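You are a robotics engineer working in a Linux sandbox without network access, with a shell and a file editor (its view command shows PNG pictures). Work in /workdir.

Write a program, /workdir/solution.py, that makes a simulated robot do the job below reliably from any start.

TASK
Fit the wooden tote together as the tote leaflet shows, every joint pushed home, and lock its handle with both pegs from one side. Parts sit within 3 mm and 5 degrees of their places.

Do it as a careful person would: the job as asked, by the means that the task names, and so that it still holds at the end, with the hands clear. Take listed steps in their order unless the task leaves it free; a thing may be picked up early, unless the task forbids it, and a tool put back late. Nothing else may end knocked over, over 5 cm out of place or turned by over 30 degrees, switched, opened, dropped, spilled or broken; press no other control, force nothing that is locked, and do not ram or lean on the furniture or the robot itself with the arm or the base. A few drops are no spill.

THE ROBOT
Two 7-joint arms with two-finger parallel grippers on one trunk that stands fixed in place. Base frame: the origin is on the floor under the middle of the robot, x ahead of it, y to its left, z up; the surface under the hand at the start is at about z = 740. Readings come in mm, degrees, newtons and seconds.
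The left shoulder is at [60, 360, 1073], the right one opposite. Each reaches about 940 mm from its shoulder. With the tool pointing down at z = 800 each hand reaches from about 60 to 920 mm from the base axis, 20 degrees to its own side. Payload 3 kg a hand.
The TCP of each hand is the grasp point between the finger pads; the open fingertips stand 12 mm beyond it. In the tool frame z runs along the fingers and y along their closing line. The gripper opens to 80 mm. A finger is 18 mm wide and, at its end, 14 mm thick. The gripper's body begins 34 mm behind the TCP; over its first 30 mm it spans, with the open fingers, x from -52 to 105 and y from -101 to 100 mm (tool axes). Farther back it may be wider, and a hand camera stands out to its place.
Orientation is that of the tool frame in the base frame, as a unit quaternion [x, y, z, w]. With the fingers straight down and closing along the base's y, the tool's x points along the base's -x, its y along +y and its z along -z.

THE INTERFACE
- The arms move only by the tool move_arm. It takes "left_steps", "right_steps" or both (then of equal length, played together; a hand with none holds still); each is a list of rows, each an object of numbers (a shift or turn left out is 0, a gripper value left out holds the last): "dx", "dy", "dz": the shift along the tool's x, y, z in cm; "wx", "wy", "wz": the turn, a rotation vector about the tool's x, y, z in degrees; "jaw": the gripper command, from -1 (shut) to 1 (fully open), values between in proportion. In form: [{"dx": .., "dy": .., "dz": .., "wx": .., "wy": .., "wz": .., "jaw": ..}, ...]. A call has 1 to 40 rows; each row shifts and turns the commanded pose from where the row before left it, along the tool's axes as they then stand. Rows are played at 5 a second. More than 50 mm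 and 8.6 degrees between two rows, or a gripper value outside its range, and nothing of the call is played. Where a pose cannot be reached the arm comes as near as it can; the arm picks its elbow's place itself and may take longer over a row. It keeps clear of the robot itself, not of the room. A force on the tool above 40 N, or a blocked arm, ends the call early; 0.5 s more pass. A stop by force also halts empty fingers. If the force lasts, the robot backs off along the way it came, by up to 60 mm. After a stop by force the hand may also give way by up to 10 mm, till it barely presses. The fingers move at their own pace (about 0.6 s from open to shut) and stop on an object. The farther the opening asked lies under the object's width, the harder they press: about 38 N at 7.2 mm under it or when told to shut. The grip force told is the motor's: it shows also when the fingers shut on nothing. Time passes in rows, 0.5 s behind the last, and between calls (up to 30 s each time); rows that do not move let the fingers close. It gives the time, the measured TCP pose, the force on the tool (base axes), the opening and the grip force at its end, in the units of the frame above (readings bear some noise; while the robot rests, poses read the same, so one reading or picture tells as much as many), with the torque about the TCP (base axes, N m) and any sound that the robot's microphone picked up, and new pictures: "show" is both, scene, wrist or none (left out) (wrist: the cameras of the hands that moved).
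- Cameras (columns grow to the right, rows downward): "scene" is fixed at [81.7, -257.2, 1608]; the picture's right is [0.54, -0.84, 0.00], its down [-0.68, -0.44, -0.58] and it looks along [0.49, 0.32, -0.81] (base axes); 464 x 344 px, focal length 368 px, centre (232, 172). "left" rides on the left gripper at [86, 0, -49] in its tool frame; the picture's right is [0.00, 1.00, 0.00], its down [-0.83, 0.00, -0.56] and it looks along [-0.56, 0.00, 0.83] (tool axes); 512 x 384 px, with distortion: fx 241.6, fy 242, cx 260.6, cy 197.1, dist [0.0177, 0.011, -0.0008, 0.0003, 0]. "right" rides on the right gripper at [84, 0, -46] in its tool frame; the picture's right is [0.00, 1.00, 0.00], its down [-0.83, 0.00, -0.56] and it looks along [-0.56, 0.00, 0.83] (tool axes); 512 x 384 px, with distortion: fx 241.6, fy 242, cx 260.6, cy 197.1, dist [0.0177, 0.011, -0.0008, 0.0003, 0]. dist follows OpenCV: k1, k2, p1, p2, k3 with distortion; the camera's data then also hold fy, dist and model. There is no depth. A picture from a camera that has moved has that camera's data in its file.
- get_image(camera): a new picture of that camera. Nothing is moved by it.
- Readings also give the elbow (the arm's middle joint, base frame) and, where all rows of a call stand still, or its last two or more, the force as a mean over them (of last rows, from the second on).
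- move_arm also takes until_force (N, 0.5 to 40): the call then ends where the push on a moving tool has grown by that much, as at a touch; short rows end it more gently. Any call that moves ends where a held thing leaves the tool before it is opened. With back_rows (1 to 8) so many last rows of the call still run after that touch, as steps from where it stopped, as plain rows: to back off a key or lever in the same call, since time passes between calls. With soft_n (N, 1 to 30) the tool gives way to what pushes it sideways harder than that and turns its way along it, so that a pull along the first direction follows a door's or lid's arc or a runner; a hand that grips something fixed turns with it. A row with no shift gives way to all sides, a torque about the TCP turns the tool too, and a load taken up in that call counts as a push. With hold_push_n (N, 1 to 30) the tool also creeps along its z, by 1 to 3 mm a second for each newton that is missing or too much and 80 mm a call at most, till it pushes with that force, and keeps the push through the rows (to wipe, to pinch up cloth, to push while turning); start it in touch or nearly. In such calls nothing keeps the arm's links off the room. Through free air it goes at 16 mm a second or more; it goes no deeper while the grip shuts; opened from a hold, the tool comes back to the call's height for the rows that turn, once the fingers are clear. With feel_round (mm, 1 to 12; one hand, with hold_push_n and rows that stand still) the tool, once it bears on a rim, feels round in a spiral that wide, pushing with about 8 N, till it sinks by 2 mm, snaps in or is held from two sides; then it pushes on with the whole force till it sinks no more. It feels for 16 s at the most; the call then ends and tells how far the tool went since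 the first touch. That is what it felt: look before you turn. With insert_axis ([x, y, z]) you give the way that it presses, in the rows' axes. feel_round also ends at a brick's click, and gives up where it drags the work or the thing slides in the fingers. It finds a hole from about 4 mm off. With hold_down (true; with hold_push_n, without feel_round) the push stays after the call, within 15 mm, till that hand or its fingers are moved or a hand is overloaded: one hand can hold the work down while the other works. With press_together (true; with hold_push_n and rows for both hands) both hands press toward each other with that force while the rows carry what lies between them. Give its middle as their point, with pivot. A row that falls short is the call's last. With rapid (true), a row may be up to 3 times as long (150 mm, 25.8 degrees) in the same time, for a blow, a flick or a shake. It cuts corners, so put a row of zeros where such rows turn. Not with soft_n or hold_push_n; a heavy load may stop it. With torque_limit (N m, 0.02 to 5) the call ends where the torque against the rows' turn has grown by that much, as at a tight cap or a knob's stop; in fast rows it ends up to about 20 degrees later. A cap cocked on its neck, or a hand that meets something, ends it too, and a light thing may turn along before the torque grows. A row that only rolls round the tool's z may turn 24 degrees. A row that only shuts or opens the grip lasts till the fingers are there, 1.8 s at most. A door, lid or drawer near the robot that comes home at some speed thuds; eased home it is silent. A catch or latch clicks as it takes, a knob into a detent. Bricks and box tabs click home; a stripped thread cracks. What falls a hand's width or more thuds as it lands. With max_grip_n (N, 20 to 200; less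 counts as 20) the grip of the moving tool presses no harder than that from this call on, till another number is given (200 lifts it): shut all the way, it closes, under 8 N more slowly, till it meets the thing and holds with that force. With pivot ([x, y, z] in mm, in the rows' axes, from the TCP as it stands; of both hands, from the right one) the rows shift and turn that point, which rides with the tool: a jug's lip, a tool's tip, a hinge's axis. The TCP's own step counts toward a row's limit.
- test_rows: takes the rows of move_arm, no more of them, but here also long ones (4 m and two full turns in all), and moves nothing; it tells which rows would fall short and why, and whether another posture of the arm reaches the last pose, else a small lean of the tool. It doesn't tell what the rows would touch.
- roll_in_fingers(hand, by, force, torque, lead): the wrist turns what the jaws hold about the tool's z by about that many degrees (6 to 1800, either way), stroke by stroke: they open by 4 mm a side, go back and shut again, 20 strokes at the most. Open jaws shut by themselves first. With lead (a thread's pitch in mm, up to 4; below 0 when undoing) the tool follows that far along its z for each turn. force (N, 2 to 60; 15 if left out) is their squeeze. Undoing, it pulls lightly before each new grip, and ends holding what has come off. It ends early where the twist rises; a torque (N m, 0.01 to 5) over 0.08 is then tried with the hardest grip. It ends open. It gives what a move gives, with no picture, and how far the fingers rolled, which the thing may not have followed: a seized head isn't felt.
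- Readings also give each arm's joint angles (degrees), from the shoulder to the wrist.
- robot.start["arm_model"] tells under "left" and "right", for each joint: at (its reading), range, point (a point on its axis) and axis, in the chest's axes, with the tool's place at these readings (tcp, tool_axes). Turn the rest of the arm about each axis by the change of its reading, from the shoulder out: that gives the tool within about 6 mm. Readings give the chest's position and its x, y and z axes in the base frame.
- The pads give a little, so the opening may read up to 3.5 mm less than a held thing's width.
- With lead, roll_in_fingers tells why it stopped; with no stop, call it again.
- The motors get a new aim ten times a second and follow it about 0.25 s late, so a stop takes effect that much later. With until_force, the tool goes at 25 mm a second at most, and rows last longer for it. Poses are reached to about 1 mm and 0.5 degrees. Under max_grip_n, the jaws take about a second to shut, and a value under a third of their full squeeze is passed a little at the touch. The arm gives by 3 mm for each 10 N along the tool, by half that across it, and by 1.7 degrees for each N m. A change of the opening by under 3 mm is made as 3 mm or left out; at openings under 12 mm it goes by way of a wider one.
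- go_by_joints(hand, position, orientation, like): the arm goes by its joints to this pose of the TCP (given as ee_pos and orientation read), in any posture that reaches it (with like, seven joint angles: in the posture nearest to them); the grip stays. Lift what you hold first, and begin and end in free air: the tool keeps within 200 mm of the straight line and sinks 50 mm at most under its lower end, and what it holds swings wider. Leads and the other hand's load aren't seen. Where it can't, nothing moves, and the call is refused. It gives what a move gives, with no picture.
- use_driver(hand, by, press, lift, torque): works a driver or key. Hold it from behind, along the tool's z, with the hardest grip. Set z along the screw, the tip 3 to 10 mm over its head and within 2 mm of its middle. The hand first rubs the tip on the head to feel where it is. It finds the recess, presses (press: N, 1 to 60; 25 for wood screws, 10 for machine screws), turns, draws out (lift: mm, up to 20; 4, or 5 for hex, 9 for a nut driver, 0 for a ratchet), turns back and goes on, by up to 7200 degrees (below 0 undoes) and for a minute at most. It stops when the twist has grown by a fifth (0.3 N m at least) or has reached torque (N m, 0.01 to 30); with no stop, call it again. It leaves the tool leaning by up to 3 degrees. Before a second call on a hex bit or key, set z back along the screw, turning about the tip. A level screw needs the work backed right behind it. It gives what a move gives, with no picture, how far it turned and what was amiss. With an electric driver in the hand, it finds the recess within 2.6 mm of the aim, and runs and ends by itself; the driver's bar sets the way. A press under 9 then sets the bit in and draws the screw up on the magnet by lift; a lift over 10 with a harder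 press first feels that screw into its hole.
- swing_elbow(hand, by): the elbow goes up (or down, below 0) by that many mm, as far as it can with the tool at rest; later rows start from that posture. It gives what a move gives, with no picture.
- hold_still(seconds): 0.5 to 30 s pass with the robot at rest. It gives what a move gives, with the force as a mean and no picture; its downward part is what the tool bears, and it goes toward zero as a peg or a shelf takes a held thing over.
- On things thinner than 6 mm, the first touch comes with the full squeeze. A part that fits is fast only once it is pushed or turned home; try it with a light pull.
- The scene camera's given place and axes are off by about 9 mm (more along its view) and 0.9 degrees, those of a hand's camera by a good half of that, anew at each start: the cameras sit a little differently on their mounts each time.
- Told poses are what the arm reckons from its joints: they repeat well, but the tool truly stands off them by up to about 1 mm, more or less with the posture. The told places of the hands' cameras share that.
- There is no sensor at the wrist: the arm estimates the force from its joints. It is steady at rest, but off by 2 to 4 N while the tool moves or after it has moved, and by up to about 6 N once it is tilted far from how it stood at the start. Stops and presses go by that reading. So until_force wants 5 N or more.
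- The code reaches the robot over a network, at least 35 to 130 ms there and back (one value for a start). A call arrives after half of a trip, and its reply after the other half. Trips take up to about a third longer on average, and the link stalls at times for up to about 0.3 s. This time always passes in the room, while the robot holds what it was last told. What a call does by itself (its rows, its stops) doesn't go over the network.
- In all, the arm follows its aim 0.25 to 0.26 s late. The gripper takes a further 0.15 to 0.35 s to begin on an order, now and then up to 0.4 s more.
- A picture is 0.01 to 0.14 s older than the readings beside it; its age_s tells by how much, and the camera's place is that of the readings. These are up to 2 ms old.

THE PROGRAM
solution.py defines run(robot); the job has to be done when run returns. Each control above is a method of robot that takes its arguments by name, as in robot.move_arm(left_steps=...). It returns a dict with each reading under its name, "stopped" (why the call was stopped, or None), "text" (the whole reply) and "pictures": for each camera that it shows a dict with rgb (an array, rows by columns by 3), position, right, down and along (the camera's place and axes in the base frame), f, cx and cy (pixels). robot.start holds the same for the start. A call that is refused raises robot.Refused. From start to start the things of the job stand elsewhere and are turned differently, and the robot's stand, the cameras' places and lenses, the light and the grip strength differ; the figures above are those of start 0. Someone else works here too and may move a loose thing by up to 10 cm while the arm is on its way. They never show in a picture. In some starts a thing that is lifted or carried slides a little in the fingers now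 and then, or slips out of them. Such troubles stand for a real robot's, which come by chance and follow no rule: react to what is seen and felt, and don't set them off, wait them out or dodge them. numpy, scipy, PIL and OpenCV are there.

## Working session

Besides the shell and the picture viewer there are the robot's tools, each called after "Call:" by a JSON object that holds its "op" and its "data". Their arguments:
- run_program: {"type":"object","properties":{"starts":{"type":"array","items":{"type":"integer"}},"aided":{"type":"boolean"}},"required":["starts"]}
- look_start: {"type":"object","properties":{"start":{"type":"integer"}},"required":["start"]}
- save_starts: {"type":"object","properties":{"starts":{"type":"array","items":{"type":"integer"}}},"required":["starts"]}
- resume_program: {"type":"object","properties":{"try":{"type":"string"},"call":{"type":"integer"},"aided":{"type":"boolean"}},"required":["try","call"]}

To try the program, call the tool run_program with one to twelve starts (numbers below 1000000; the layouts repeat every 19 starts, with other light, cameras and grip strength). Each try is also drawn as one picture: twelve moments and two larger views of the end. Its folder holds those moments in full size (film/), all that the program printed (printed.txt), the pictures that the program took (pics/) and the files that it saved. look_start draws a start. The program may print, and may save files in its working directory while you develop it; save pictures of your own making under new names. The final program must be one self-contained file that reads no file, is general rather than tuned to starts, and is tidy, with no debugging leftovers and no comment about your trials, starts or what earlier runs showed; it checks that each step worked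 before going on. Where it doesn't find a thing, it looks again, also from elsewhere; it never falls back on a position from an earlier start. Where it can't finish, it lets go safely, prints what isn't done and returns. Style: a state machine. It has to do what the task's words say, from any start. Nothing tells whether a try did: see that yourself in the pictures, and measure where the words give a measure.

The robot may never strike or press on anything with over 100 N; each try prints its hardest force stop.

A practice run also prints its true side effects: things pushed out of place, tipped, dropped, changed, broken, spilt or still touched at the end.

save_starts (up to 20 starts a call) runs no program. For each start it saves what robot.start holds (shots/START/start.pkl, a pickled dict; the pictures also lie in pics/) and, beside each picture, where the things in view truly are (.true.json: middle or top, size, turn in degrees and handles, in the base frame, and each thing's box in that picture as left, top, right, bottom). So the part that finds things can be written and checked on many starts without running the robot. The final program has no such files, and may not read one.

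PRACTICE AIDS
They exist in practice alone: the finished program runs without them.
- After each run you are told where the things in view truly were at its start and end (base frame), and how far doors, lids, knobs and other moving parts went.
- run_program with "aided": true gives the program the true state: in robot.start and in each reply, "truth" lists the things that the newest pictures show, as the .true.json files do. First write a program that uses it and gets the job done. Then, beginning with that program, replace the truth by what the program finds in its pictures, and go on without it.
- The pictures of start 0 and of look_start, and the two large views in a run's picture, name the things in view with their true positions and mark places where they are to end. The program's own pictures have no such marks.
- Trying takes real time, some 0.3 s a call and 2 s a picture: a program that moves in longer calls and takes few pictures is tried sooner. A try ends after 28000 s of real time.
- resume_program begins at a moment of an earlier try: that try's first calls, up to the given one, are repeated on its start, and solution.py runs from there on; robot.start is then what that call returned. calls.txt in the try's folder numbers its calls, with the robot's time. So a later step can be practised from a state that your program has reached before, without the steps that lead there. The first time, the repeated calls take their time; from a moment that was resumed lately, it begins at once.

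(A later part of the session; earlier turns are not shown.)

```bash
cd /workdir; cat src/40_plan.py
```

```text
# ---------------------------------------------------------------- planning

HAND_BODY = [block(-20, 20, -103, 103, -60, -34), block(-27, 27, -103, 103, -80, -60), block(-33, 33, -103, 103, -106, -80),
             block(-52, -20, -18, 18, -82, -41), block(74, 113, -14, 14, -86, -48), block(27, 86, -14, 14, -100, -70),
             block(-47, 47, -47, 47, -240, -106), block(-90, 90, -47, 47, -150, -112), block(-47, 47, -90, 90, -150, -112)]
LEAFLET_LEAN = np.radians(27)
TALLEST = TABLE + 160
AMPLE = 14.0        # a clearance beyond which more is no better


@functools.cache
def hand_shape(gap):
    return Shape(None, HAND_BODY + finger_blocks(gap), pitch=8.0)


def clearance(shape, pose, things):
    """Least distance of a solid at that pose from the things, up to AMPLE."""
    least = AMPLE
    for thing in things:
        seen = inv(thing.pose) @ pose
        if np.linalg.norm(seen[:3, 3]) > shape.radius + thing.shape.radius + AMPLE:
            continue
        for solid, points in ((thing.shape, apply(seen, shape.points)), (shape, apply(inv(seen), thing.shape.points))):
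            near = ((points > solid.bounds[0] - least) & (points < solid.bounds[1] + least)).all(1)
            least = solid.distance(points[near]).min(initial=least)
    return least


def cramp(room):
    """The cost of a clearance."""
    return np.inf if room < 2.5 else 3 * (max(AMPLE - room, 0) / (AMPLE - 2.5)) ** 3


def gap_between(balls, others):
    """The gap between two skeletons."""
    return np.linalg.norm(balls[:, None] - others, axis=2).min() - 2 * GIRTH


def crowding(balls, others):
    return cramp(gap_between(balls, others) / 4)


class Room:
    """What the arms have to keep clear of."""

    def __init__(self, things):
        self.things = things
        self.wall, self.leaflet, self.bare = 540, 820, None

    def measure(self, plan):
        """Take the wall, the leaflets and the bare table top from the views."""
        self.wall, self.leaflet = plan.wall(), plan.leaflet()
        covered = [apply(thing.pose, thing.shape.grid)[:, :2] for thing in self.things]
        self.bare = cKDTree(np.vstack([plan.bare(), *covered]))

    def copy(self):
        room = copy.copy(self)
        room.things = [copy.copy(thing) for thing in self.things]
        return room

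    def table_room(self, thing, pose):
        """Clearance of a thing that rests at that pose; there is none off the table or on something unknown."""
        if self.bare.query(apply(pose, thing.shape.grid)[:, :2])[0].max() > 12:
            return 0
        others = [other for other in self.things if other is not thing and other.holder is None]
        return min(self.free(apply(pose, thing.shape.points)), clearance(thing.shape, pose, others))

    def free(self, points):
        """Least distance of the points from the wall and the leaflets."""
        x, y, z = points.T
        ahead = (self.leaflet - x) * np.cos(LEAFLET_LEAN) + (z - TABLE).clip(None, 360) * np.sin(LEAFLET_LEAN)
        return min(ahead.min(), self.wall - 8 - y.max())

    def hand_room(self, tool, gap, spare=()):
        """Clearance of the hand at that pose; the spare things are not counted."""
        shape = hand_shape(round(gap))
        points = apply(tool, shape.points)
        things = [thing for thing in self.things if thing.holder is None and thing not in spare]
        return min(self.free(points), points[:, 2].min() - TABLE + 4, clearance(shape, tool, things))

    def arm_room(self, arm, joints):
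        """Clearance of the forearm and the wrist."""
        balls = arm.chain.skeleton(joints)[:-len(HAND_BALLS)]
        low = balls[balls[:, 2] < TALLEST + GIRTH + 40]
        gaps = [thing.shape.distance(apply(inv(thing.pose), low)).min() for thing in self.things if len(low) and thing.holder is None]
        return min(self.free(balls[:9]) - 75, min(gaps, default=np.inf) - GIRTH)

    def posture(self, arm, poses, other=None):
        """The easiest posture in which the arm passes through these poses, clear of the other arm's skeleton.

        It gives the strain and the joints at the last pose.
        """
        best = np.inf, None
        for swivel in (0, -30, 30):
            for joints in arm.chain.postures(poses[0], swivel):
                strain = 0
                for pose in poses:
                    joints = arm.chain.solve(pose, joints, swivel)
                    if joints is None or (room := self.arm_room(arm, joints)) < 0:
                        break
                    crowd = 0 if other is None else crowding(arm.chain.skeleton(joints), other)
                    strain = max(strain, arm.chain.strain(joints) + (max(0, 40 - room) / 20) ** 2 + crowd)
                else:
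                    if strain < best[0]:
                        best = strain, joints
            if best[0] < 0.6:
                break
        return best


class Grip:
    """A way to hold a part: the tool's pose in the part's frame, and how the open hand stands off that as it closes."""

    def __init__(self, point, yaw, tilt, width, opening, cost=0.0, aside=0, lean=0):
        self.tool = shift(*point) @ turn(Z, yaw) @ DOWN @ turn(Y, tilt)
        self.onset = self.tool @ shift(y=aside) @ turn(X, lean)
        self.width, self.opening = width, opening + 2 * abs(aside)
        self.cost = cost + (tilt / 35) ** 2 + abs(aside) / 12 + abs(lean) / 7
        self.name = point, yaw, tilt, aside, lean


def mirrored(pairs):
    return sorted({(side * a, side * b) for a, b in pairs for side in (-1, 1)})


TILTS = (-30, -15, 0, 15, 30)
GRIPS = {
    "end": [Grip((0, 0, 113), yaw, tilt, 60, 80) for yaw in (-90, 90) for tilt in TILTS],
    "side": [Grip((x, 0, 42), yaw, tilt, 12, 28, (x / 45) ** 2 + (tilt < 0)) for x in (-66, -16, 0, 16, 66) for yaw in (0, 180) for tilt in TILTS],
    "divider": [Grip((x * side, 0, 49), 90 - 90 * side, tilt, 12, 26, (x / 45) ** 2) for side in (-1, 1)
                for x, tilt in ((26, 45), (30, 40), (36, 35), (42, 30), (48, 25), (56, 20), (62, 15), (62, 10))],
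    "lid": [Grip((0, 0, 22), yaw, tilt, 20, 40, 0, *offset) for yaw in range(0, 360, 15) for tilt in TILTS
            for offset in mirrored([(0, 0), (14, 0), (12, 10)])],
    "handle": [Grip((x, 0, 7), yaw, tilt, 26, 42, (x / 45) ** 2, *offset) for x in (-70, -35, 0, 35, 70) for yaw in (0, 180)
               for tilt in (0, 20) for offset in mirrored([(0, 0), (10, 0), (18, 0), (6, 10), (14, 10), (6, 18), (14, 18)])],
    "peg": [Grip((-13.5 - tilt / 9, 0, 0), 180, tilt, 18, 28, 0, *offset) for tilt in (-15, 0, 15, 30)
            for offset in mirrored([(0, 0), (10, 0), (0, 10), (0, 20), (10, 10), (10, 20), (-10, 20)])],
}

ORDER = ("end", "side", "divider", "lid", "handle", "peg")
SEATS = {       # in the floor's frame
    "end": [shift(x) @ turn(Z, 90) for x in (-100, 100)],
    "side": [shift(0, y) for y in (-50, 50)],
    "divider": [shift(x) @ turn(Z, 90) for x in (-38, 38)],
    "lid": [shift(z=56)],
    "handle": [shift(z=120)],
    "peg": [shift(x, -30 * side, 120) @ turn(Z, 90 * side) for side in (-1, 1) for x in (-100, 100)],
}
TRAVEL = {"end": 17, "side": 56, "divider": 56, "lid": 6, "handle": 30, "peg": 64}      # from first touch to home
LEADS = {"end": -17 * Z, "side": 14 * Z, "divider": 14 * Z, "lid": -6 * Z, "handle": -15 * Z, "peg": 64 * X}   # what goes in first
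TOPS = {"floor": (0, 0, 0), "end": (20, 0, 135), "side": (0, 0, 56), "divider": (0, 0, 56), "lid": (0, 0, 27), "handle": (0, 0, 15)}
NO_WAY = 100.0      # the cost of what can't be done


def joint_axes(kind):
    """Two ways aside and the way out of a joint, in its seat's frame."""
    return np.array([Z, Y, -X]).T if kind == "peg" else np.eye(3)


def short_of(kind, seat, distance):
    """A part's pose that far short of its seat."""
    return seat @ shift(*distance * joint_axes(kind)[:, 2])


def shortfall(kind, pose, seat):
    """How far the outer of a part's two ends stands from home along its way in."""
    ends = SHAPES[kind].bounds * X
    return ((apply(inv(seat) @ pose, ends) - ends) @ joint_axes(kind)[:, 2]).max()


def in_joint(kind, pose, seat, beyond=-4):
    """Whether a part stands in line with its seat, and no more than beyond mm short of entering it."""
    *aside, out = apply(inv(seat), pose[:3, 3]) @ joint_axes(kind)
    lined_up = abs(pose[:3, 0] @ seat[:3, 0]) > 0.96 and pose[:3, 2] @ seat[:3, 2] > 0.96
    return lined_up and np.linalg.norm(aside) < 10 + max(beyond, 0) and -8 < out < TRAVEL[kind] + max(beyond, -TRAVEL[kind] / 4)


def levelled(shape, pose):
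    """The pose of a board that hangs askew in its stand, turned level about the rail that bears it."""
    first, last = apply(pose, shape.bounds * X)
    pivot = first + (last - first) * np.clip((TABLE + 20 - first[2]) / (last[2] - first[2] + 1e-6), 0, 1)
    return shift(*pivot) @ turn(Z, heading(pose)) @ shift(-apply(inv(pose), pivot)[0])


def open_seats(tote, kind):
    """The free seats for that kind, in the floor's frame.  The second peg goes in from the side of the first."""
    taken = [inv(tote[0].pose) @ thing.pose for thing in tote if thing.kind == kind]
    seats = [seat for seat in SEATS[kind] if all(apart(seat, pose)[0] > 65 for pose in taken)]
    return [seat for seat in seats if kind != "peg" or all(seat[1, 3] * pose[1, 3] > 0 for pose in taken)]


def fingertips(point, yaw, tilt):
    """The tool's pose with the lowest edge of the shut fingers at that point."""
    return Grip(point, yaw, tilt, 0, 0).tool @ shift(9 * np.sign(tilt), 0, -12)


def stroke(arm, joints, tool, seat):
    """The arm's skeleton at both ends of a peg's way in; tool is the tool's pose in the peg's frame."""
    ends = [arm.chain.solve(short_of("peg", seat, distance) @ tool, joints, joints[2]) for distance in (0, TRAVEL["peg"] + 6)]
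    return np.vstack([arm.chain.skeleton(end) for end in (joints, *ends) if end is not None])


def plan_hold(room, arm, floor, seat, worker):
    """How the arm can best hold the tote down by its handle, as near the middle as may be, while a peg goes into the seat.

    worker is the skeleton of the arm that pushes the peg.  It gives the cost, the tool's pose and the joints.
    """
    best, side = (np.inf, None, None), -np.sign(apply(inv(floor), seat[:3, 3])[0])
    holds = []
    for along, tilt, yaw in itertools.product((25, 45, 70), (0, -20, 20, -40, 40, -55, 55), range(0, 360, 30)):
        tool = floor @ fingertips((side * along, 0, 135), yaw, tilt)
        holds.append(((tilt / 50) ** 2 + (along / 45) ** 2 + crowding(apply(tool, HAND_BALLS), worker), tool))
    for cost, tool in sorted(holds, key=lambda hold: hold[0]):
        if cost < best[0] and (cost := cost + cramp(room.hand_room(shift(z=AMPLE) @ tool, 0))) < best[0]:
            strain, joints = room.posture(arm, [shift(z=60) @ tool, tool], worker)
            best = min(best, (cost + strain, tool, joints), key=lambda hold: hold[0])
    return best


def hold_costs(room, arms, floor, seat):
    """For each arm that could push a peg into the seat, what it costs the other to hold the tote down."""
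    costs, tool = {}, min(GRIPS["peg"], key=lambda grip: grip.cost).tool
    for arm, helper in (arms, arms[::-1]):
        _, joints = room.posture(arm, [short_of("peg", seat, TRAVEL["peg"]) @ tool, seat @ tool])
        if joints is not None:
            costs[arm] = plan_hold(room, helper, floor, seat, stroke(arm, joints, tool, seat))[0]
    return costs


def plan_move(room, arms, part, seat):
    """The cheapest way to bring the part to the seat; arms tells which may do it, and at what extra cost.

    It is (cost, arm, grip, the seat as the part will stand, how far above that it has to be let go).
    """
    kind, holder, best = part.kind, part.holder, (NO_WAY,)
    seats = [seat @ turn(Z, flip) for flip in ((0,) if kind == "peg" else (0, 180))]
    for grip in [holder.grip] if holder else sorted(GRIPS[kind], key=lambda grip: grip.cost):
        if grip.cost > best[0]:
            break
        pick = 0 if holder else grip.cost + cramp(room.hand_room(part.pose @ grip.onset, grip.opening, [part]))
        tool = inv(part.pose) if holder else grip.tool
        puts = [(*min((pick + short / 7 + cramp(room.hand_room(shift(z=short) @ seat @ tool, grip.width + 8, [part]) + 3 * (kind == "peg")), short)
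                      for short in ((10, 14, 18, 23) if kind == "divider" else (0,))), seat) for seat in seats if pick < best[0]]
        for arm, extra in arms.items():
            if holder not in (None, arm) or all(put[0] + extra >= best[0] for put in puts):
                continue
            extra += 0 if holder else room.posture(arm, [shift(z=up) @ part.pose @ grip.onset for up in (0, 90)])[0]
            for cost, short, seat in puts:
                if cost + extra < best[0]:
                    way = [pose @ tool for pose in (seat, shift(z=40) @ short_of(kind, seat, TRAVEL[kind]))]
                    best = min(best, (cost + extra + room.posture(arm, way)[0], arm, grip, seat, short), key=lambda move: move[0])
    return best


def plan_step(room, arms, tote, kind):
    """Share the open seats among the loose parts of that kind.  Gives (part, seat, move) for each, the next one first."""
    floor, parts = tote[0].pose, [thing for thing in room.things if thing.kind == kind and thing not in tote]
    seats, moves = open_seats(tote, kind), {}
    for s, seat in enumerate(seats):
        extras = hold_costs(room, arms, floor, floor @ seat) if kind == "peg" else dict.fromkeys(arms, 0)
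        moves.update({(part, s): plan_move(room, extras, part, floor @ seat) for part in parts})
    shares = [[(part, floor @ seats[s], moves[part, s]) for part, s in zip(parts, order)]
              for order in itertools.permutations(range(len(seats)), len(parts))
              if kind != "peg" or len({seats[s][1, 3] for s in order}) == 1]
    best = min(shares, key=lambda steps: sum(move[0] for _, _, move in steps))
    return sorted(best, key=lambda step: (step[0].holder is None, step[2][0]))


def rehearse(room, arms, way, kinds):
    """The worst cost of a move for each of these kinds, if the job were done with the floor shifted by way."""
    room, costs = room.copy(), {}
    tote = room.things[:1]
    tote[0].pose = shift(*way) @ tote[0].pose
    for kind in ORDER:
        if kind in kinds:
            costs[kind] = max(move[0] for _, _, move in plan_step(room, arms, tote, kind))
        for part, seat in zip([thing for thing in room.things if thing.kind == kind], SEATS[kind]):
            part.pose = tote[0].pose @ seat
            tote.append(part)
    return costs


def plan_press(room, arms, part, poses):
    """The easiest way to bear on a part with shut fingers at these poses of it; arms tells the extra cost of each.

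    It gives the cost, the arm, the tool's pose in the part's frame and the joints at the last pose.
    """
    best = (np.inf,)
    for tilt, yaw in itertools.product((0, 15, -15, 30), (180,) if part.kind == "peg" else (0, 90, 180, 270)):
        if part.kind == "peg":
            tool = Grip((-16, 0, -5), yaw, tilt, 0, 0).tool @ shift(-9, 0, -12)
        else:
            tool = fingertips(TOPS[part.kind], yaw, tilt)
        cost = (tilt / 20) ** 2 + cramp(min(room.hand_room(pose @ tool, 0, [part]) for pose in poses) + 3)
        for arm, extra in arms.items():
            if cost + extra < best[0]:
                strain, joints = room.posture(arm, [poses[0] @ tool, shift(z=70) @ poses[-1] @ tool])
                best = min(best, (cost + extra + strain, arm, tool, joints), key=lambda press: press[0])
    return best


def drag_ways(room, arms, thing):
    """The shifts by which a thing on the table can be dragged, the short ones first."""
    here = min(room.table_room(thing, thing.pose), 6)
    for distance, angle in itertools.product((25, 40, 60, 90), np.arange(12) * np.pi / 6):
        way = distance * np.array([np.cos(angle), np.sin(angle), 0])
        rooms = [room.table_room(thing, shift(*share * way) @ thing.pose) for share in (0.25, 0.5, 0.75, 1)]
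        if min(rooms) > here - 0.5 and rooms[-1] > 6 and plan_press(room, dict.fromkeys(arms, 0), thing, [shift(*way) @ thing.pose, thing.pose])[0] < NO_WAY:
            yield way
```

```bash
cd /workdir; sed -n 1,330p src/50_job.py
```

```text
# ---------------------------------------------------------------- moving about

PARKED = {"left": shift(260, 400, 1340) @ DOWN, "right": shift(360, -420, 1150) @ DOWN}


class Mover:
    """Takes the hands from place to place over the table."""

    def __init__(self, robot):
        self.arms = [Arm(robot, hand) for hand in HANDS]
        self.room = Room([thing for group in kit() for thing in group])

    def other(self, arm):
        return self.arms[1 - self.arms.index(arm)]

    def outline(self, arm, tool):
        """Points on the hand and its load with the tool at that pose."""
        points = hand_shape(round(arm.gap)).points
        if arm.load:
            points = np.vstack([points, apply(arm.load.pose, arm.load.shape.points)])
        return apply(tool, points)

    def raised(self, arm, tool, joints, least):
        """A pose above the given one from which the arm can swing over everything, drawn in by least or more, and its joints."""
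        rise = max(0, TALLEST + 45 - self.outline(arm, tool)[:, 2].min())
        inward = unit((arm.chain.points[0] - tool[:3, 3]) * (1, 1, 0))
        for pull in range(least, 260, 15):
            pose = shift(*(pull * inward + rise * Z)) @ tool
            found = arm.chain.solve(pose, joints, joints[2])
            if found is not None and found[3] > 45:
                return pose, found
        raise Trouble("there is no room to lift the hand")

    def swing_room(self, arm, first, last):
        """Least distance of the hand and its load from the wall, the leaflets and the other arm on a way by the joints."""
        other = self.other(arm).chain.skeleton(self.other(arm).joints)
        return min(min(self.room.free(self.outline(arm, arm.chain.forward(joints)[0])), gap_between(arm.chain.skeleton(joints), other))
                   for joints in np.linspace(first, last, 16))

    def travel(self, arm, target, joints):
        """Lift the hand, swing it over to above the target and lower it there."""
        here, posture = arm.aim, arm.joints
        if joints is None:
            raise Trouble("that place is out of reach")
        for pull in (0, 60, 120, 180):
            (start, first), (over, last) = self.raised(arm, here, posture, pull), self.raised(arm, target, joints, pull)
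            if self.swing_room(arm, first, last) < 12:
                continue
            if apart(start, arm.aim)[0] > 10 and not arm.path(by_the_top(arm.aim, start), 30):
                raise Trouble("the hand was stopped as it rose")
            if arm.swing(over, last):
                break
        else:
            raise Trouble("the arm found no way over")
        if not arm.path(by_the_top(over, target), 30):
            raise Trouble("the hand was stopped as it came down")

    def go(self, arm, target):
        self.travel(arm, target, self.room.posture(arm, [target])[1])

    def park(self, arm):
        if apart(arm.aim, PARKED[arm.hand])[0] > 20:
            self.go(arm, PARKED[arm.hand])


def by_the_top(start, end):
    """A way between two poses that goes sideways at the height of the higher one."""
    low, high = sorted((start, end), key=lambda pose: pose[2, 3])
    corner = shift(z=high[2, 3] - low[2, 3]) @ low
    return [corner, end] if apart(corner, high)[0] > 40 and apart(corner, low)[0] > 5 else [end]


# ---------------------------------------------------------------- the job

SIGHTS = [      # what each camera looks at, in a first and a second round: target, distance, bearing, slope
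    {"left": [((690, 200), 430, 0, 66), ((660, 500), 430, 45, 60), ((660, 60), 400, -65, 60)],
     "right": [((720, -80), 430, 0, 66), ((640, 160), 400, 70, 60), ((640, -160), 400, -35, 64)]},
    {"left": [((520, 480), 380, 10, 75), ((480, 180), 380, -40, 72), ((720, 330), 360, -15, 55)],
     "right": [((520, -180), 380, -10, 75), ((500, 60), 380, 45, 72), ((740, -40), 360, 30, 55)]},
]
COMFORT = 10.0      # the cost up to which a move is easy enough
STIFFNESS = 2.1     # of the arm, N/mm
HOLD, PUSH = 26, 7  # N, to hold the tote down and to push a peg

# how far a thing may be from where it is expected, in mm and degrees
ON_TABLE = np.array([15, 15, 0.5, 0.1, 0.1, 8])
ON_STAND = np.array([5, 5, 2, 2, 3, 4])
NUDGED = np.array([5, 5, 1, 0.3, 0.3, 3])
IN_HAND = np.array([4, 0.5, 4, 0.1, 4, 0.3])
LID_IN_HAND = np.array([4, 0.5, 4, 0.5, 4, 3])
IN_JOINT = np.array([2, 2, 5, 1, 2, 1])
IN_HOLE = np.array([5, 0.5, 0.5, 0, 1, 1])

# offsets along and across a joint that are tried in turn where a part lands on an edge
ACROSS = [(0, 0), (0, 0.6), (0, -0.6), (0.4, 0), (0, 1.2), (0, -1.2), (1.2, 0), (-1.2, 0), (1.2, 0.6), (-1.2, -0.6),
          (1.2, -0.6), (-1.2, 0.6), (0, 1.8), (0, -1.8)]
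ALONG = [(0, 0), (0.8, 0), (-0.8, 0), (0, 0.4), (0, -0.4), (1.6, 0), (-1.6, 0), (0.8, 0.4), (-0.8, -0.4), (2.4, 0), (-2.4, 0)]
AROUND = [(0, 0), *[radius * np.array([np.sin(angle), np.cos(angle)]) for radius, count in ((0.9, 5), (1.8, 9))
                    for angle in np.arange(count) * 4 * np.pi / count]]
PROBES = [(0, 0), (-1.1, 0), (1.1, 0), (0, 1), (0, -1), (-2.2, 0), (2.2, 0), (-1.1, 1), (-1.1, -1), (1.1, 1), (1.1, -1)]
LAP = [(56, 6, ACROSS), (28, -6, ALONG)]    # first into the slots, a little to one end; then along them till the notches meet
STAGES = {      # where edges meet on the way in: distance from home, shift along the joint before it, offsets to try
    "end": [(17, 0, ACROSS)], "side": LAP, "divider": LAP, "lid": [(6, 0, AROUND)], "handle": [],
}
FORKING = [     # the handle's way into its forks; see tipped()
    [(-3.5, -3.5, -3.5, -4, -4, 0), (-3.5, -3.5, -3.5, -4, -8, 22), (-3.5, -3.5, -3.5, 4.5, -5, 22)],
    [(-3.5, 0, -3.5, 4.5, -5, 22)], [(2.5, 0, -3.5, 4.5, -5, 22)], [(2.5, 0.3, -3.5, 4.5, 4.5, 22)], [(2.5, 1, 1, 4.5, 4.5, 22)],
    [(2, 3, 3, 4.5, 4.5, 10), (1.5, 4, 4, 5, 5, 4), (1.5, 4.2, 4.2, 7, 7, 0)], [(0, 0, 0, 7, 7, 0)], [(0, 0, 0, 12, 12, 0)]]


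def tipped(lead, side, along, across1, across2, depth1, depth2, roll):
    """The handle's pose off its seat, rolled so that its lower edge on that side hangs lowest.

    The edge stands across toward that side, and depth deep, in the leading fork (1) and in the other (2).
    """
    edge = shift(0, 9 * side, -15)
    middle = shift(lead * along, side * (across1 + across2) / 2, TRAVEL["handle"] - (depth1 + depth2) / 2)
    skew = twist(np.array([0, 0, 0, 0, depth1 - depth2, side * (across1 - across2)]) * lead / 200)
    return middle @ edge @ skew @ turn(X, -side * roll) @ inv(edge)


class Job(Mover):
    """The state machine.  Each state is a method that returns the next state."""

    def __init__(self, robot):
        super().__init__(robot)
        self.start_views = [arm.view(robot.start) for arm in self.arms]
        self.tote = self.room.things[:1]        # the floor and what is fitted on it
        self.arm, self.part = self.arms[0], None
        self.seat = self.short = self.origin = self.way = self.goal = self.idle = None
        self.presses = self.drags = 0

    def run(self, state):
        troubles = 0
        while state:
            snapshot(self, state)
            try:
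                state = state()
            except Trouble as trouble:
                log("Trouble:", trouble)
                troubles += 1
                state = self.recover if troubles < 6 else None

    def home(self):
        """Where the part in work is to go."""
        return self.tote[0].pose @ self.seat

    def loose(self):
        return [thing for kind in ORDER for thing in self.room.things if thing.kind == kind and thing not in self.tote]

    def touching(self, thing):
        """The other things that this one rests on or bears."""
        return [other for other in self.room.things if other is not thing and other.holder is None
                and clearance(thing.shape, thing.pose, [other]) < 2]

    # ------------------------------------------------------------ finding the things

    def scan(self, sights):
        """Pictures of the table from these sights."""
        views = []
        for arm in self.arms:
            self.park(self.other(arm))
            for target, *way in sights[arm.hand]:
                self.go(arm, gaze(arm, (*target, TABLE), *way))
                views.append(arm.look())
        return views

    def find(self, things, plan, arms=()):
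        """Fit things that stand together where they were, or else wherever the views show them."""
        body = Body(things, ON_TABLE, footing(things[0].pose))
        fit(plan.views, [body], self.room.things, COARSE)
        if body.match < 0.78:
            about = [Thing(thing.kind, shift(z=TABLE) @ seat) for thing, seat in zip(things, body.seats)]
            places = [place @ shift(z=TABLE) for _, place in plan.spot(about)]
            if arms:
                body.first = places[0]
                body.put(places[0])
                fit(plan.views, [body], self.room.things, WIDE, arms)
            if body.match < 0.78:
                best_fit(plan.views, body, [body.first, *places], self.room.things, 4, WIDE)
        log("  find", things[0].kind, told(body), check(things[0]))
        return body

    def survey(self):
        """Find the kit as it is laid out, and how the cameras sit on the hands."""
        views, groups = self.start_views, kit()
        for sights in SIGHTS:
            views = views + self.scan(sights)
            plan, bodies, self.room.things = Plan(views), [], []
            for group in groups:
                bodies.append(self.find(group, plan, () if bodies else self.arms))
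                self.room.things += group
            fit(views, bodies, (), COARSE, self.arms)
            log("survey", [round(b.match, 2) for b in bodies], [untwist(inv(a.told_mount) @ a.mount)[:3] for a in self.arms])
            if min(body.match for body in bodies) > 0.7:
                break
        else:
            raise Trouble("not all of the kit is found")
        self.room.measure(plan)
        self.tote = self.room.things[:1]
        return self.arrange

    def refit(self, views, part):
        """Fit a loose part where it was, or a little way along its slot."""
        on_table = part.pose[2, 3] < TABLE + 17 and slant(part.pose) < 2
        body = Body([part], ON_TABLE if on_table else ON_STAND)
        frames = [part.pose @ shift(x) @ turn(Y, pitch) for x in range(-24, 25, 2) for pitch in (-3, 0, 3)]
        best_fit(views, body, [part.pose] if on_table or part.kind == "peg" else frames, self.room.things)
        return body

    def search(self):
        """Look over the whole table and find every thing anew."""
        views = []
        for sights in SIGHTS:
            views += self.scan(sights)
            plan, parts = Plan(views), [part for part in self.loose() if part.holder is None]
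            stands = [thing for thing in self.room.things[1:] if thing.kind not in ORDER]
            groups = [self.tote] + [[stand, *[part for part in self.touching(stand) if part in parts]] for stand in stands]
            missing = [group[0] for group in groups if self.find(group, plan).match < 0.6]
            for part in parts:
                pose = part.pose
                body = self.refit(views, part)
                log("  refit", part.kind, told(body), check(part))
                if body.match < 0.7:
                    part.pose = pose
                    if not self.hunt(part, plan):
                        missing.append(part)
            if not missing:
                return self.choose
        raise Trouble(f"the {missing[0].kind} is not found")

    def hunt(self, part, plan):
        return part.kind in ("lid", "handle") and self.find([part], plan).match > 0.7

    # ------------------------------------------------------------ choosing what to do next

    def arrange(self):
        """Rehearse the job.  If some move is too cramped or too far, drag the floor to a better place first."""
        def worry(costs):
            return sum(max(cost - COMFORT, 0) for cost in costs.values())

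        costs = rehearse(self.room, self.arms, np.zeros(3), ORDER)
        hard = [kind for kind in ORDER if costs[kind] > COMFORT]
        log("rehearsal", {k: round(float(c), 1) for k, c in costs.items()})
        self.part, self.way, best = self.tote[0], None, (worry(costs) - 2, 0)
        for way in drag_ways(self.room, self.arms, self.part) if hard and self.drags < 3 else ():
            if best[0] == 0 and np.linalg.norm(way) > np.linalg.norm(self.way) + 1:
                break
            if worry(rehearse(self.room, self.arms, way, hard)) <= best[0]:
                costs = rehearse(self.room, self.arms, way, ORDER)
                if (rating := (worry(costs), sum(costs.values()) + np.linalg.norm(way) / 10)) < best:
                    self.way, best = way, rating
        return self.choose if self.way is None else self.drag

    def choose(self):
        """Take the next part in the leaflet's order, and plan its move."""
        if not self.loose():
            return self.finish
        kind, floor = self.loose()[0].kind, self.tote[0].pose
        for self.part in [part for part in self.loose() if part.kind == kind and part.holder is None]:
            for self.seat in open_seats(self.tote, kind):
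                if in_joint(kind, self.part.pose, self.home()):
                    return self.press
        self.part, seat, (cost, *move) = plan_step(self.room, self.arms, self.tote, kind)[0]
        if move:
            self.arm, self.arm.grip, seat, self.short = move
            self.seat, self.presses = inv(floor) @ seat, 0
            log("choose", kind, self.arm.hand, round(cost, 1), self.arm.grip.name, self.short)
            return self.bring if self.part.holder else self.fetch
        if kind in ("lid", "handle") and self.part.holder is None:
            for self.way in drag_ways(self.room, self.arms, self.part):
                moved = self.room.copy()
                part = moved.things[self.room.things.index(self.part)]
                part.pose = shift(*self.way) @ part.pose
                if plan_move(moved, dict.fromkeys(self.arms, 0), part, seat)[0] < COMFORT - 3:
                    return self.drag
        raise Trouble(f"there is no way to bring the {kind}")

    def drag(self):
        """Bear on a thing with the shut fingers and slide it along the table."""
        thing, way = self.part, self.way
        self.drags += 1
        _, self.arm, tool, joints = plan_press(self.room, dict.fromkeys(self.arms, 0), thing, [shift(*way) @ thing.pose, thing.pose])
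        arm = self.arm
        log("drag", thing.kind, arm.hand, way)
        self.park(self.other(arm))
        arm.jaws(0)
        self.travel(arm, shift(z=70) @ thing.pose @ tool, joints)
        if self.refit([arm.look()], thing).match < 0.6:
            raise Trouble(f"the {thing.kind} is not where it was")
        self.bear(arm, thing.pose @ tool, 14 if thing.kind == "floor" else 5)
        arm.line(shift(*way) @ arm.aim, 4, rest=2)
        log("  dragged", arm.force)
        arm.line(shift(z=75) @ arm.aim, 15)
        frames = [shift(*share * way) @ thing.pose @ turn(Z, yaw) for share in np.arange(0, 1.11, 0.05) for yaw in range(-6, 7, 2)]
        thing.pose = shift(*way) @ thing.pose
        body = best_fit([arm.look()], Body([thing], ON_TABLE), frames, self.room.things)
        log("  lies", told(body), check(thing))
        if body.match < 0.7:
            raise Trouble(f"the {thing.kind} did not follow the fingers")
        return self.arrange if thing.kind == "floor" else self.choose

    def bear(self, arm, touch, force):
        """Lower the fingers to where they should touch, and on till they press with that force."""
        if not (arm.line(shift(z=30) @ touch) and arm.line(shift(z=5) @ touch, 8, until_force=10)):
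            raise Trouble("the fingers met something on their way down")
        idle = arm.rest()[2]
        for depth in np.arange(force / 6, force / STIFFNESS + 8, 1.5):
            arm.line(shift(z=-depth) @ touch, 4, rest=2)
            if arm.force[2] - idle > force:
                log("  bears", round(depth, 1), arm.force, idle)
                return
        raise Trouble("the fingers found nothing to bear on")

    # ------------------------------------------------------------ taking a part

    def fetch(self):
        """Look at the part from above and from near, grip it and lift it."""
        arm, part, grip = self.arm, self.part, self.arm.grip
        self.park(self.other(arm))
        arm.jaws(grip.opening)
        self.travel(arm, shift(z=90) @ part.pose @ grip.onset, self.room.posture(arm, [shift(z=up) @ part.pose @ grip.onset for up in (0, 90)])[1])
        views, self.origin = [], part.pose
        for up in (90, 35):
            if views:
                arm.line(shift(z=up) @ part.pose @ grip.onset)
            views.append(arm.look())
            body = self.refit(views, part)
            log("  see", part.kind, views[-1].id, told(body), check(part))
            if body.match < 0.6:
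```

```bash
cd /workdir; sed -n 331,650p src/50_job.py; cat dev/log.py dev/main.py dev/build.py
```

```text
                part.pose = self.origin
                raise Trouble(f"the {part.kind} is not where it was")
        if self.room.hand_room(part.pose @ grip.onset, grip.opening, [part]) < 1:
            arm.line(shift(z=55) @ arm.aim)
            return self.choose
        if not arm.line(part.pose @ grip.onset, 10, until_force=12):
            raise Trouble(f"the fingers met something at the {part.kind}")
        arm.jaws(0)
        log("  gap", arm.gap, arm.force)
        if abs(arm.gap - grip.width) > 3:
            raise Trouble(f"the fingers missed the {part.kind}")
        self.origin, under = part.pose, [thing for thing in self.touching(part) if thing.kind not in ORDER]
        part.pose, part.holder, arm.load = inv(grip.tool), arm, part
        if under and part.kind != "peg" and 1.5 < slant(self.origin) < 25:
            arm.line(levelled(part.shape, self.origin) @ grip.tool, 2)
        if not (arm.line(shift(z=40) @ arm.aim, 10) and arm.line(shift(z=50) @ arm.aim)):
            raise Trouble(f"the {part.kind} did not come up")
        view = arm.look()
        self.in_hand(view)
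        for stand in under:
            body = Body([copy.copy(stand)], NUDGED)
            fit([view], [body], [thing for thing in self.room.things if thing is not stand], COARSE)
            log("  stand", told(body))
        return self.bring

    def check_grip(self):
        if self.arm.gap < self.arm.grip.width - 4:
            raise Trouble(f"the {self.part.kind} slipped out of the fingers")

    def in_hand(self, view):
        """Find how the part lies between the pads: it can slide and pivot on them, but hardly leave their plane.

        True if it is seen well; if not, it is taken to lie as before.
        """
        self.check_grip()
        part, others, lid = self.part, self.room.things, self.part.kind == "lid"
        body, before = Body([part], LID_IN_HAND if lid else IN_HAND, part.pose @ self.arm.grip.tool), part.pose
        x, _, z, _, pivot, _ = untwist(body.frame)
        body.first = flat = twist(np.array([x, 0, z, 0, pivot, 0]))
        fit([view], [body], others, COARSE)
        if body.match < 0.75:
            down = view.tool[2, :3] * (-1, 0, -1)
            slides = [shift(*down * slide + y * Y) @ flat @ turn(Y, pivot) for slide in range(0, 26, 2) for y in (-1, 0, 1) for pivot in np.arange(-30, 31, 1.5)]
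            best_fit([view], body, [body.frame, *slides], others, 4, FINE)
        body.first = np.eye(4)
        log("  in hand", view.id, told(body), self.arm.gap)
        if body.match < (0.42 if lid else 0.62):
            part.pose = before
        return part.pose is not before

    # ------------------------------------------------------------ lining a part up

    def level_tote(self):
        """The tote as a body to be fitted, set level on the table."""
        tote = Body(self.tote, NUDGED)
        tote.first = footing(self.tote[0].pose) @ shift(z=18)
        tote.put(tote.first)
        return tote

    def sight(self, views, tote):
        """Take one more picture, and find both the held part and the tote."""
        views.append(self.arm.look())
        self.in_hand(views[-1])
        self.find_tote(views, tote)

    def find_tote(self, views, tote):
        """Fit the tote where it was, or else as it may have been nudged."""
        before = tote.frame
        fit(views, [tote], self.room.things, COARSE)
        if tote.match < 0.75:
            nudges = [before @ shift(x, y) @ turn(Z, yaw) for x, y in itertools.product(range(-10, 11, 2), repeat=2) for yaw in range(-4, 5)]
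            best_fit(views[-1:], tote, [tote.frame, *nudges], self.room.things, 4)
        log("  tote", told(tote), check(self.tote[0]))
        if tote.match < 0.65:
            raise Trouble("the tote is not where it was")

    def find_fork(self, view):
        """An end board has some play, so a peg's hole is placed by the top of its own fork."""
        seat = footing(self.home()) @ shift(z=18 + self.seat[2, 3])
        fork = Body([Thing("fork top", seat)], np.array([2, 1.5, 0.1, 0.05, 0.05, 0.3]))
        frames = [seat @ shift(x, y) for x, y in itertools.product(np.arange(-4, 4.1, 0.25), repeat=2)]
        best_fit([view], fork, frames, [self.part], 4, FINE[2:])
        log("  fork", view.id, told(fork))
        Body(self.tote, NUDGED).put((fork.frame if fork.match > 0.6 else seat) @ inv(self.seat))

    def tool_for(self, distance, up=0):
        """The tool's pose with the held part that far short of its seat."""
        return shift(z=up) @ short_of(self.part.kind, self.home(), distance) @ inv(self.part.pose)

    def near_side(self):
        """1 if the arm's shoulder lies on the positive side across the joint, else -1."""
        return np.sign(apply(inv(self.home()), self.arm.chain.points[0])[1])

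    def overlook(self):
        """A pose above the seat from which the camera looks down on the nearer joint."""
        kind = self.part.kind
        tool = self.tool_for(TRAVEL[kind] + (-14 if kind == "peg" else 5), 50)
        aside = 65 * self.near_side() * self.home()[:3, 1] if kind == "handle" else 0
        return shift(*unit(tool[:3, 0] * (1, 1, 0)) * (40 if kind in ("side", "handle") else 0) + aside) @ tool

    def bring(self):
        """Carry the part over its joint."""
        self.park(self.other(self.arm))
        _, joints = self.room.posture(self.arm, [self.tool_for(0), self.tool_for(TRAVEL[self.part.kind], 40)])
        self.travel(self.arm, self.overlook(), joints)
        return self.align

    def align(self):
        """Bring the part square before its joint, by sight."""
        arm, peg = self.arm, self.part.kind == "peg"
        views, tote, hover = [], self.level_tote(), TRAVEL[self.part.kind] + (8 if peg else 12)
        self.sight(views, tote)
        if peg:
            self.steady(inv(self.part.pose))
            self.find_fork(arm.look())
        if not (arm.path([self.tool_for(hover, 43), shift(z=2) @ self.tool_for(hover) @ turn(Z, 1.3)], 15) and arm.line(self.tool_for(hover))):
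            raise Trouble(f"the {self.part.kind} met something before its joint")
        for _ in range(2):
            if peg:
                self.in_hand(arm.look())
            else:
                self.sight(views, tote)
            miss = untwist(inv(arm.pose) @ self.tool_for(hover))
            log("  askew", miss * [1, 1, 1, 57, 57, 57])
            if np.degrees(np.linalg.norm(miss[3:])) < 0.3:
                break
            arm.settle(arm.aim @ twist(miss))
        for distance in (6, 3):
            arm.line(shift(*self.axes() @ ((0, 0, TRAVEL[self.part.kind] + distance) - self.tip())) @ arm.aim, 8)
        self.goal, self.idle = shift(*self.axes()[:, 2] * -self.tip()[2]) @ arm.aim @ self.part.pose, arm.rest()
        log("    from", self.tip())
        return self.pin if peg else self.insert

    def steady(self, tool):
        """Hold the tote down with the other hand, or the peg would shove it away."""
        arm, helper = self.arm, self.other(self.arm)
        _, touch, joints = plan_hold(self.room, helper, self.tote[0].pose, self.home(), stroke(arm, arm.joints, tool, self.home()))
        if touch is None:
            raise Trouble("the other hand can't hold the tote")
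        log("  hold", round(_, 1), show(touch))
        helper.jaws(0)
        self.travel(helper, shift(z=40) @ touch, joints)
        self.bear(helper, touch, HOLD)

    def let_up(self):
        """Take the other hand off the tote."""
        helper = self.other(self.arm)
        if apart(helper.aim, PARKED[helper.hand])[0] > 20:
            helper.line(shift(z=40) @ helper.aim, 8)
            self.park(helper)

    # ------------------------------------------------------------ putting a part in

    def axes(self):
        return self.home()[:3, :3] @ joint_axes(self.part.kind)

    def tip(self):
        """How far the leading edge of the held part stands from home, in the joint's axes."""
        lead = LEADS[self.part.kind]
        return (apply(self.arm.pose @ self.part.pose, lead) - apply(self.home(), lead)) @ self.axes()

    def advance(self, *stops, **options):
        """Aim the leading edge at these places in turn.  True if it got to the last one freely."""
        arm = self.arm
        arm.path([shift(*self.axes() @ stop) @ self.goal @ inv(self.part.pose) for stop in stops], 5, rest=2, **options)
        lag = self.tip()[2] - stops[-1][2] + self.resistance() / STIFFNESS
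        log("    ", np.array(stops[-1]), self.tip(), ((arm.force - self.idle) @ self.axes()).round(1), round(lag, 1))
        self.check_grip()
        return not arm.stopped and lag < 2.3

    def resistance(self):
        return (self.arm.force - self.idle) @ self.axes()[:, 2]

    def shifted(self):
        """Look how far the part has moved in the fingers; it is aimed by its new place from then on."""
        part, held = self.part, self.part.pose
        self.in_hand(self.arm.look())
        moved = np.abs(apply(inv(held) @ part.pose, part.shape.bounds) - part.shape.bounds).max()
        if moved < 0.7:
            part.pose = held
        return moved

    def insert(self):
        """Lower the part into its joint.  Where it lands on an edge, lift it a little and try beside that."""
        arm, kind, aside = self.arm, self.part.kind, np.zeros(2)
        if kind == "handle":
            seat = self.home()
            lead, side = np.sign(arm.pose[:3, 0] @ seat[:3, 0]), self.near_side()
            for way in FORKING:
                arm.path([seat @ tipped(lead, side, *stop) @ inv(seat) @ self.goal @ inv(self.part.pose) for stop in way], 4, rest=2)
                log("    roll", way[-1], self.tip(), ((arm.force - self.idle) @ self.axes()).round(1))
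            if self.shifted() > 3.5:
                raise Trouble("the handle caught on a fork")
        for catch, along, taps in STAGES[kind]:
            stops = [(*aside, catch + 4)] if catch < TRAVEL[kind] else []
            for aside in aside + (along, 0) + np.array(taps):
                if self.advance(*stops, (*aside, catch + 2), (*aside, catch - 3.7)) and (catch < 10 or self.advance((*aside, catch - 9))):
                    break
                stops = [(*aside, catch + 3)]
                self.advance(*stops)
                self.shifted()
            else:
                raise Trouble(f"the {kind} did not go in")
        if not self.advance((*aside, max(self.short, 2)), until_force=10) and self.tip()[2] > self.short + 6:
            raise Trouble(f"the {kind} stuck in its joint")
        if not self.short:
            self.advance((*aside, -8))
            self.advance((*aside, 0))
        return self.release

    def pin(self):
        """Push the peg through fork and handle in small steps.  Where it catches, draw it back a little and try beside that."""
        mouth = TRAVEL["peg"]
        distance, centre, least = mouth + 3, np.zeros(2), mouth + 3
        probes = list(PROBES)
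        while probes:
            aside = centre + probes.pop(0)
            self.advance((*aside, distance + 2), (*aside, distance))
            while self.resistance() < PUSH and distance > -12:
                distance -= 2 if self.resistance() > 2 or distance > mouth - 6 or distance < 4 else 3.5
                self.advance((*aside, distance))
            short = self.tip()[2]
            if self.resistance() < PUSH / 2:
                raise Trouble("the peg missed the fork")
            if short < 1.5:
                self.advance((*aside, short - 1))
                return self.release
            if short < min(least - 8, mouth - 8):
                centre, least, probes = aside, short, PROBES[1:]
            distance = short + 5
            self.advance((*aside, distance))
            if distance > mouth:
                self.shifted()
        raise Trouble("the peg did not go in")

    def release(self):
        arm, part = self.arm, self.part
        arm.jaws(arm.grip.width + 8)
        part.pose, part.holder, arm.load = arm.pose @ part.pose, None, None
        if part.kind == "peg":
            arm.line(shift(*8 * self.axes()[:, 2]) @ arm.aim, 8)
            self.let_up()
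        arm.line(shift(z=70) @ arm.aim, 15)
        return self.check

    def check(self):
        """Look whether the part is home."""
        part, kind, view = self.part, self.part.kind, self.arm.look()
        self.find_tote([view], self.level_tote())
        if kind == "peg":
            self.find_fork(view)
        part.pose = self.home()
        body = Body([part], IN_HOLE if kind == "peg" else IN_JOINT)
        fit([view], [body], self.room.things, COARSE)
        if body.match < 0.75 or kind == "peg":
            frames = [short_of(kind, self.home(), distance) @ turn(Y, pivot)
                      for distance in range(TRAVEL[kind] + 2) for pivot in ([0] if kind == "peg" else range(-12, 13, 2))]
            best_fit([view], body, frames, self.room.things, 4)
        short = shortfall(kind, part.pose, self.home())
        log("  seated", view.id, told(body), check(part), "short", round(short, 1), true_peg(self))
        if body.match < 0.55:
            part.pose = self.home()
            raise Trouble(f"the {kind} is not seen in its joint")
        if short < (0.7 if kind == "peg" else 2.5) + 0.4 * self.presses:
            part.pose = self.home()
            self.tote.append(part)
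            return self.choose
        if self.presses >= 5:
            raise Trouble(f"the {kind} does not go home")
        return self.press

    def press(self):
        """Push the part home with the shut fingers."""
        part, kind, seat = self.part, self.part.kind, self.home()
        self.presses += 1
        cost, *press = plan_press(self.room, {self.arm: 0, self.other(self.arm): 4}, part, [seat, part.pose])
        if not press:
            raise Trouble(f"there is no way to press the {kind} home")
        self.arm, tool, joints = press
        arm, start = self.arm, short_of(kind, seat, shortfall(kind, part.pose, seat) + 7) @ tool
        log("  press", arm.hand)
        self.park(self.other(arm))
        arm.jaws(0)
        self.travel(arm, shift(z=70) @ start, joints)
        if not (arm.line(shift(z=25) @ start) and arm.line(start, 8, until_force=10)):
            raise Trouble(f"the fingers met something at the {kind}")
        if kind == "peg":
            self.steady(tool)
        arm.line(short_of(kind, seat, -10) @ tool, 2 if kind == "peg" else 4, until_force=PUSH if kind == "peg" else 18)
        log("    pressed", apply(inv(seat) @ arm.pose @ inv(tool), np.zeros(3)), arm.force)
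        arm.line(short_of(kind, arm.aim @ inv(tool), 8) @ tool, 8)
        self.let_up()
        arm.line(shift(z=70) @ short_of(kind, seat, 10) @ tool, 15)
        return self.check

    # ------------------------------------------------------------ troubles and the end

    def recover(self):
        """Get the hands free of the work, then look at everything anew."""
        arm, part = self.arm, self.arm.load
        arm.rest()
        if part and arm.gap > arm.grip.width - 4:
            held = arm.pose @ part.pose
            if in_joint(part.kind, held, self.home(), 15):
                arm.line(shift(*self.axes()[:, 2] * (TRAVEL[part.kind] + 20 - shortfall(part.kind, held, self.home()))) @ arm.aim, 6)
        elif part:
            log("LOST", part.kind, show(arm.pose), "from", show(self.origin))
            part.pose, part.holder, arm.load = self.origin, None, None
        elif arm.gap > 3:
            arm.jaws(arm.grip.opening)
        self.let_up()
        arm.line(shift(z=60) @ arm.aim, 15)
        return self.search

    def finish(self):
        for arm in self.arms:
            self.park(arm)
# ---- dev instrumentation
import pickle as _pk, time as _tm, traceback as _tb, base64 as _b64
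_LOG=open('log.txt','w'); _VIEWS=[]; _T0=_tm.time(); _N=[0]; _TRUE={}; _SNAP={}; BIAS={}; _NOW=[0]
np.set_printoptions(precision=2,suppress=True,linewidth=220)
def log(*a): print(*a,file=_LOG,flush=True)
def show(T): return f"{T[:3,3].round(2)} yaw {heading(T):.2f} tilt {np.degrees(T[2,:2]).round(2)}"
def told(b): return f"m {b.match:.2f}/{b.count} {(untwist(inv(b.first)@b.frame)*[1,1,1,57,57,57]).round(1)}"
_NAMES={'peg':'locking peg','long stand':'long board stand','short stand':'short board stand','peg rest':'peg rest'}
def check(t):
    P=t.pose if t.holder is None else t.holder.pose@t.pose
    c=apply(P,t.shape.bounds.mean(0)); L=[np.array(x['centre']) for x in _TRUE.get('now',[]) if x['name']==_NAMES.get(t.kind,'tote '+t.kind)]
    return 'true-est '+str(min((p-c for p in L),key=np.linalg.norm).round(1)) if L else ''
def true_peg(J):
    if J.part.kind!='peg': return ''
    S=J.home(); g=lambda n:sorted((apply(inv(S),np.array(x['centre'],float)) for x in _TRUE.get('now',[]) if x['name']==n),key=lambda p:abs(p[1]))
    P,E=g('locking peg'),g('tote end')
    return f'TRUE short {E[0][0]-6-P[0][0]:.0f} end {(E[0]-(30,0,-61)).round(1)}' if P and E else ''
_view0=Arm.view
def _view(self,reply):
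    v=_view0(self,reply)
    v.id=len(_VIEWS); p=dict(reply['pictures'][self.hand]); p['rgb']=cv2.imencode('.png',p['rgb'])[1]
    tr=reply.get('truth'); _TRUE['now']=tr if isinstance(tr,list) else sum((x if isinstance(x,list) else x.get('things',[]) for x in tr.values()),[]) if tr else []
    _VIEWS.append(dict(hand=self.hand,picture=p,tool=v.tool,gap=self.gap,told=self.told_mount,mount=getattr(self,'mount',self.told_mount).copy(),joints=self.joints,truth=_TRUE['now'],t=reply.get('time_s'),
        things=[(t.kind,t.place(v)) for t in _JOB[0].room.things] if _JOB else []))
    return v
Arm.view=_view; _JOB=[]
def dump(): _pk.dump(_VIEWS,open('views.pkl','wb')); _pk.dump(_SNAP,open('snap.pkl','wb'))
_read0=Arm.read
def _read(self,reply):
    _read0(self,reply); _NOW[0]=reply['time_s']; self.squeeze=reply[self.hand+'_gripper_force']; self.torque=np.array(reply[self.hand+'_ft_torque'])
    t=reply.get('text','')
    for l in t.split('\n'):
        if 'click' in l or 'thud' in l or 'sound' in l: log('    SOUND',l[:200])
    if reply.get('stopped'): log('    STOP',self.hand,reply['stopped'][:150])
Arm.read=_read
def _enc(x,memo):
    if isinstance(x,(list,tuple,set)): return type(x)(_enc(y,memo) for y in x) if type(x) in (list,tuple) else [_enc(y,memo) for y in x]
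    if isinstance(x,dict): return {k:_enc(v,memo) for k,v in x.items()}
    if isinstance(x,View): return None
    if isinstance(x,cKDTree): return ('tree',np.int16(x.data[::5]))
    if type(x).__name__ in globals() and hasattr(x,'__dict__') and type(x).__module__==Job.__module__:
        if id(x) not in memo:
            memo[id(x)]=None; memo[id(x)]=(type(x).__name__,{k:_enc(v,memo) for k,v in vars(x).items() if k not in ('robot','shape','grid')})
        return f'@{id(x)}'
    return x
def snapshot(J,state):
    _JOB[:]=[J]
    log(f'== {state.__name__} t={_NOW[0]} real={_tm.time()-_T0:.0f}')
    memo={}; root=_enc(J,memo); _SNAP[_NOW[0]]=dict(state=state.__name__,memo=_pk.dumps(memo),root=root)
def _blank(robot): return object.__new__(Job)
def restore(robot,blob):
    S=_pk.loads(_b64.b64decode(blob))
    memo=_pk.loads(S['memo']); O={f'@{i}':_blank(robot) if c=='Job' else object.__new__(globals()[c]) for i,(c,_) in memo.items()}
    def dec(x):
        if isinstance(x,str): return O.get(x,x)
        if type(x) is tuple and len(x)==2 and isinstance(x[0],str) and x[0]=='tree': return cKDTree(x[1])
        if type(x) in (list,tuple): return type(x)(dec(y) for y in x)
        return {k:dec(v) for k,v in x.items()} if isinstance(x,dict) else x
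    for i,(c,d) in memo.items():
        o=O[f'@{i}']; vars(o).update(dec(d))
        if c=='Thing': o.shape=SHAPES[o.kind]
        if c=='Arm': o.robot=robot; aim=o.aim; o.read(robot.start); o.aim=aim
    J=O[S['root']]; _JOB[:]=[J]
    if not hasattr(J,'drags'):
        J.drags=0; J.way=None
        J.room.bare=cKDTree(np.stack(np.meshgrid(np.arange(340,J.room.leaflet,4),np.arange(-300,J.room.wall,4)),-1).reshape(-1,2))
        for a in J.arms: a.grip=J.grip
    if 'upgrade' in globals(): upgrade(J)
    return J,getattr(J,S['state'])
def run(robot):
    try:
        if robot.start['time_s']>1: J,st=restore(robot,BLOBS[min(BLOBS,key=lambda t:abs(t-robot.start['time_s']))])
        else: J=Job(robot); st=J.survey
        if 'experiment' in globals(): experiment(J,st)
        else: J.run(st)
    except Exception: log(_tb.format_exc())
    log('END',_NOW[0]); dump()
"""build.py [extra.py] [run:time ...]"""
import sys,glob,pickle,base64,os
os.chdir('/workdir'); a=sys.argv[1:]
s=''.join(open(f).read() for f in sorted(glob.glob('src/*.py')))+open('dev/log.py').read()
if a and a[0].endswith('.py'): s+=open(a.pop(0)).read()
blobs={}
for x in a:
    run,t=x.split(':')
    S=pickle.load(open(f'runs/{run}/snap.pkl','rb')); t=min(S,key=lambda u:abs(u-float(t))); blobs[t]=base64.b64encode(pickle.dumps(S[t])).decode()
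    print(run,S[t]['state'],t,'call',min((l.split() for l in open(f'runs/{run}/calls.txt')),key=lambda l:abs(float(l[1])-t))[0])
open('solution.py','w').write(s+f'BLOBS={blobs!r}\n'+open('dev/main.py').read()); compile(open('solution.py').read(),'s','exec')
```

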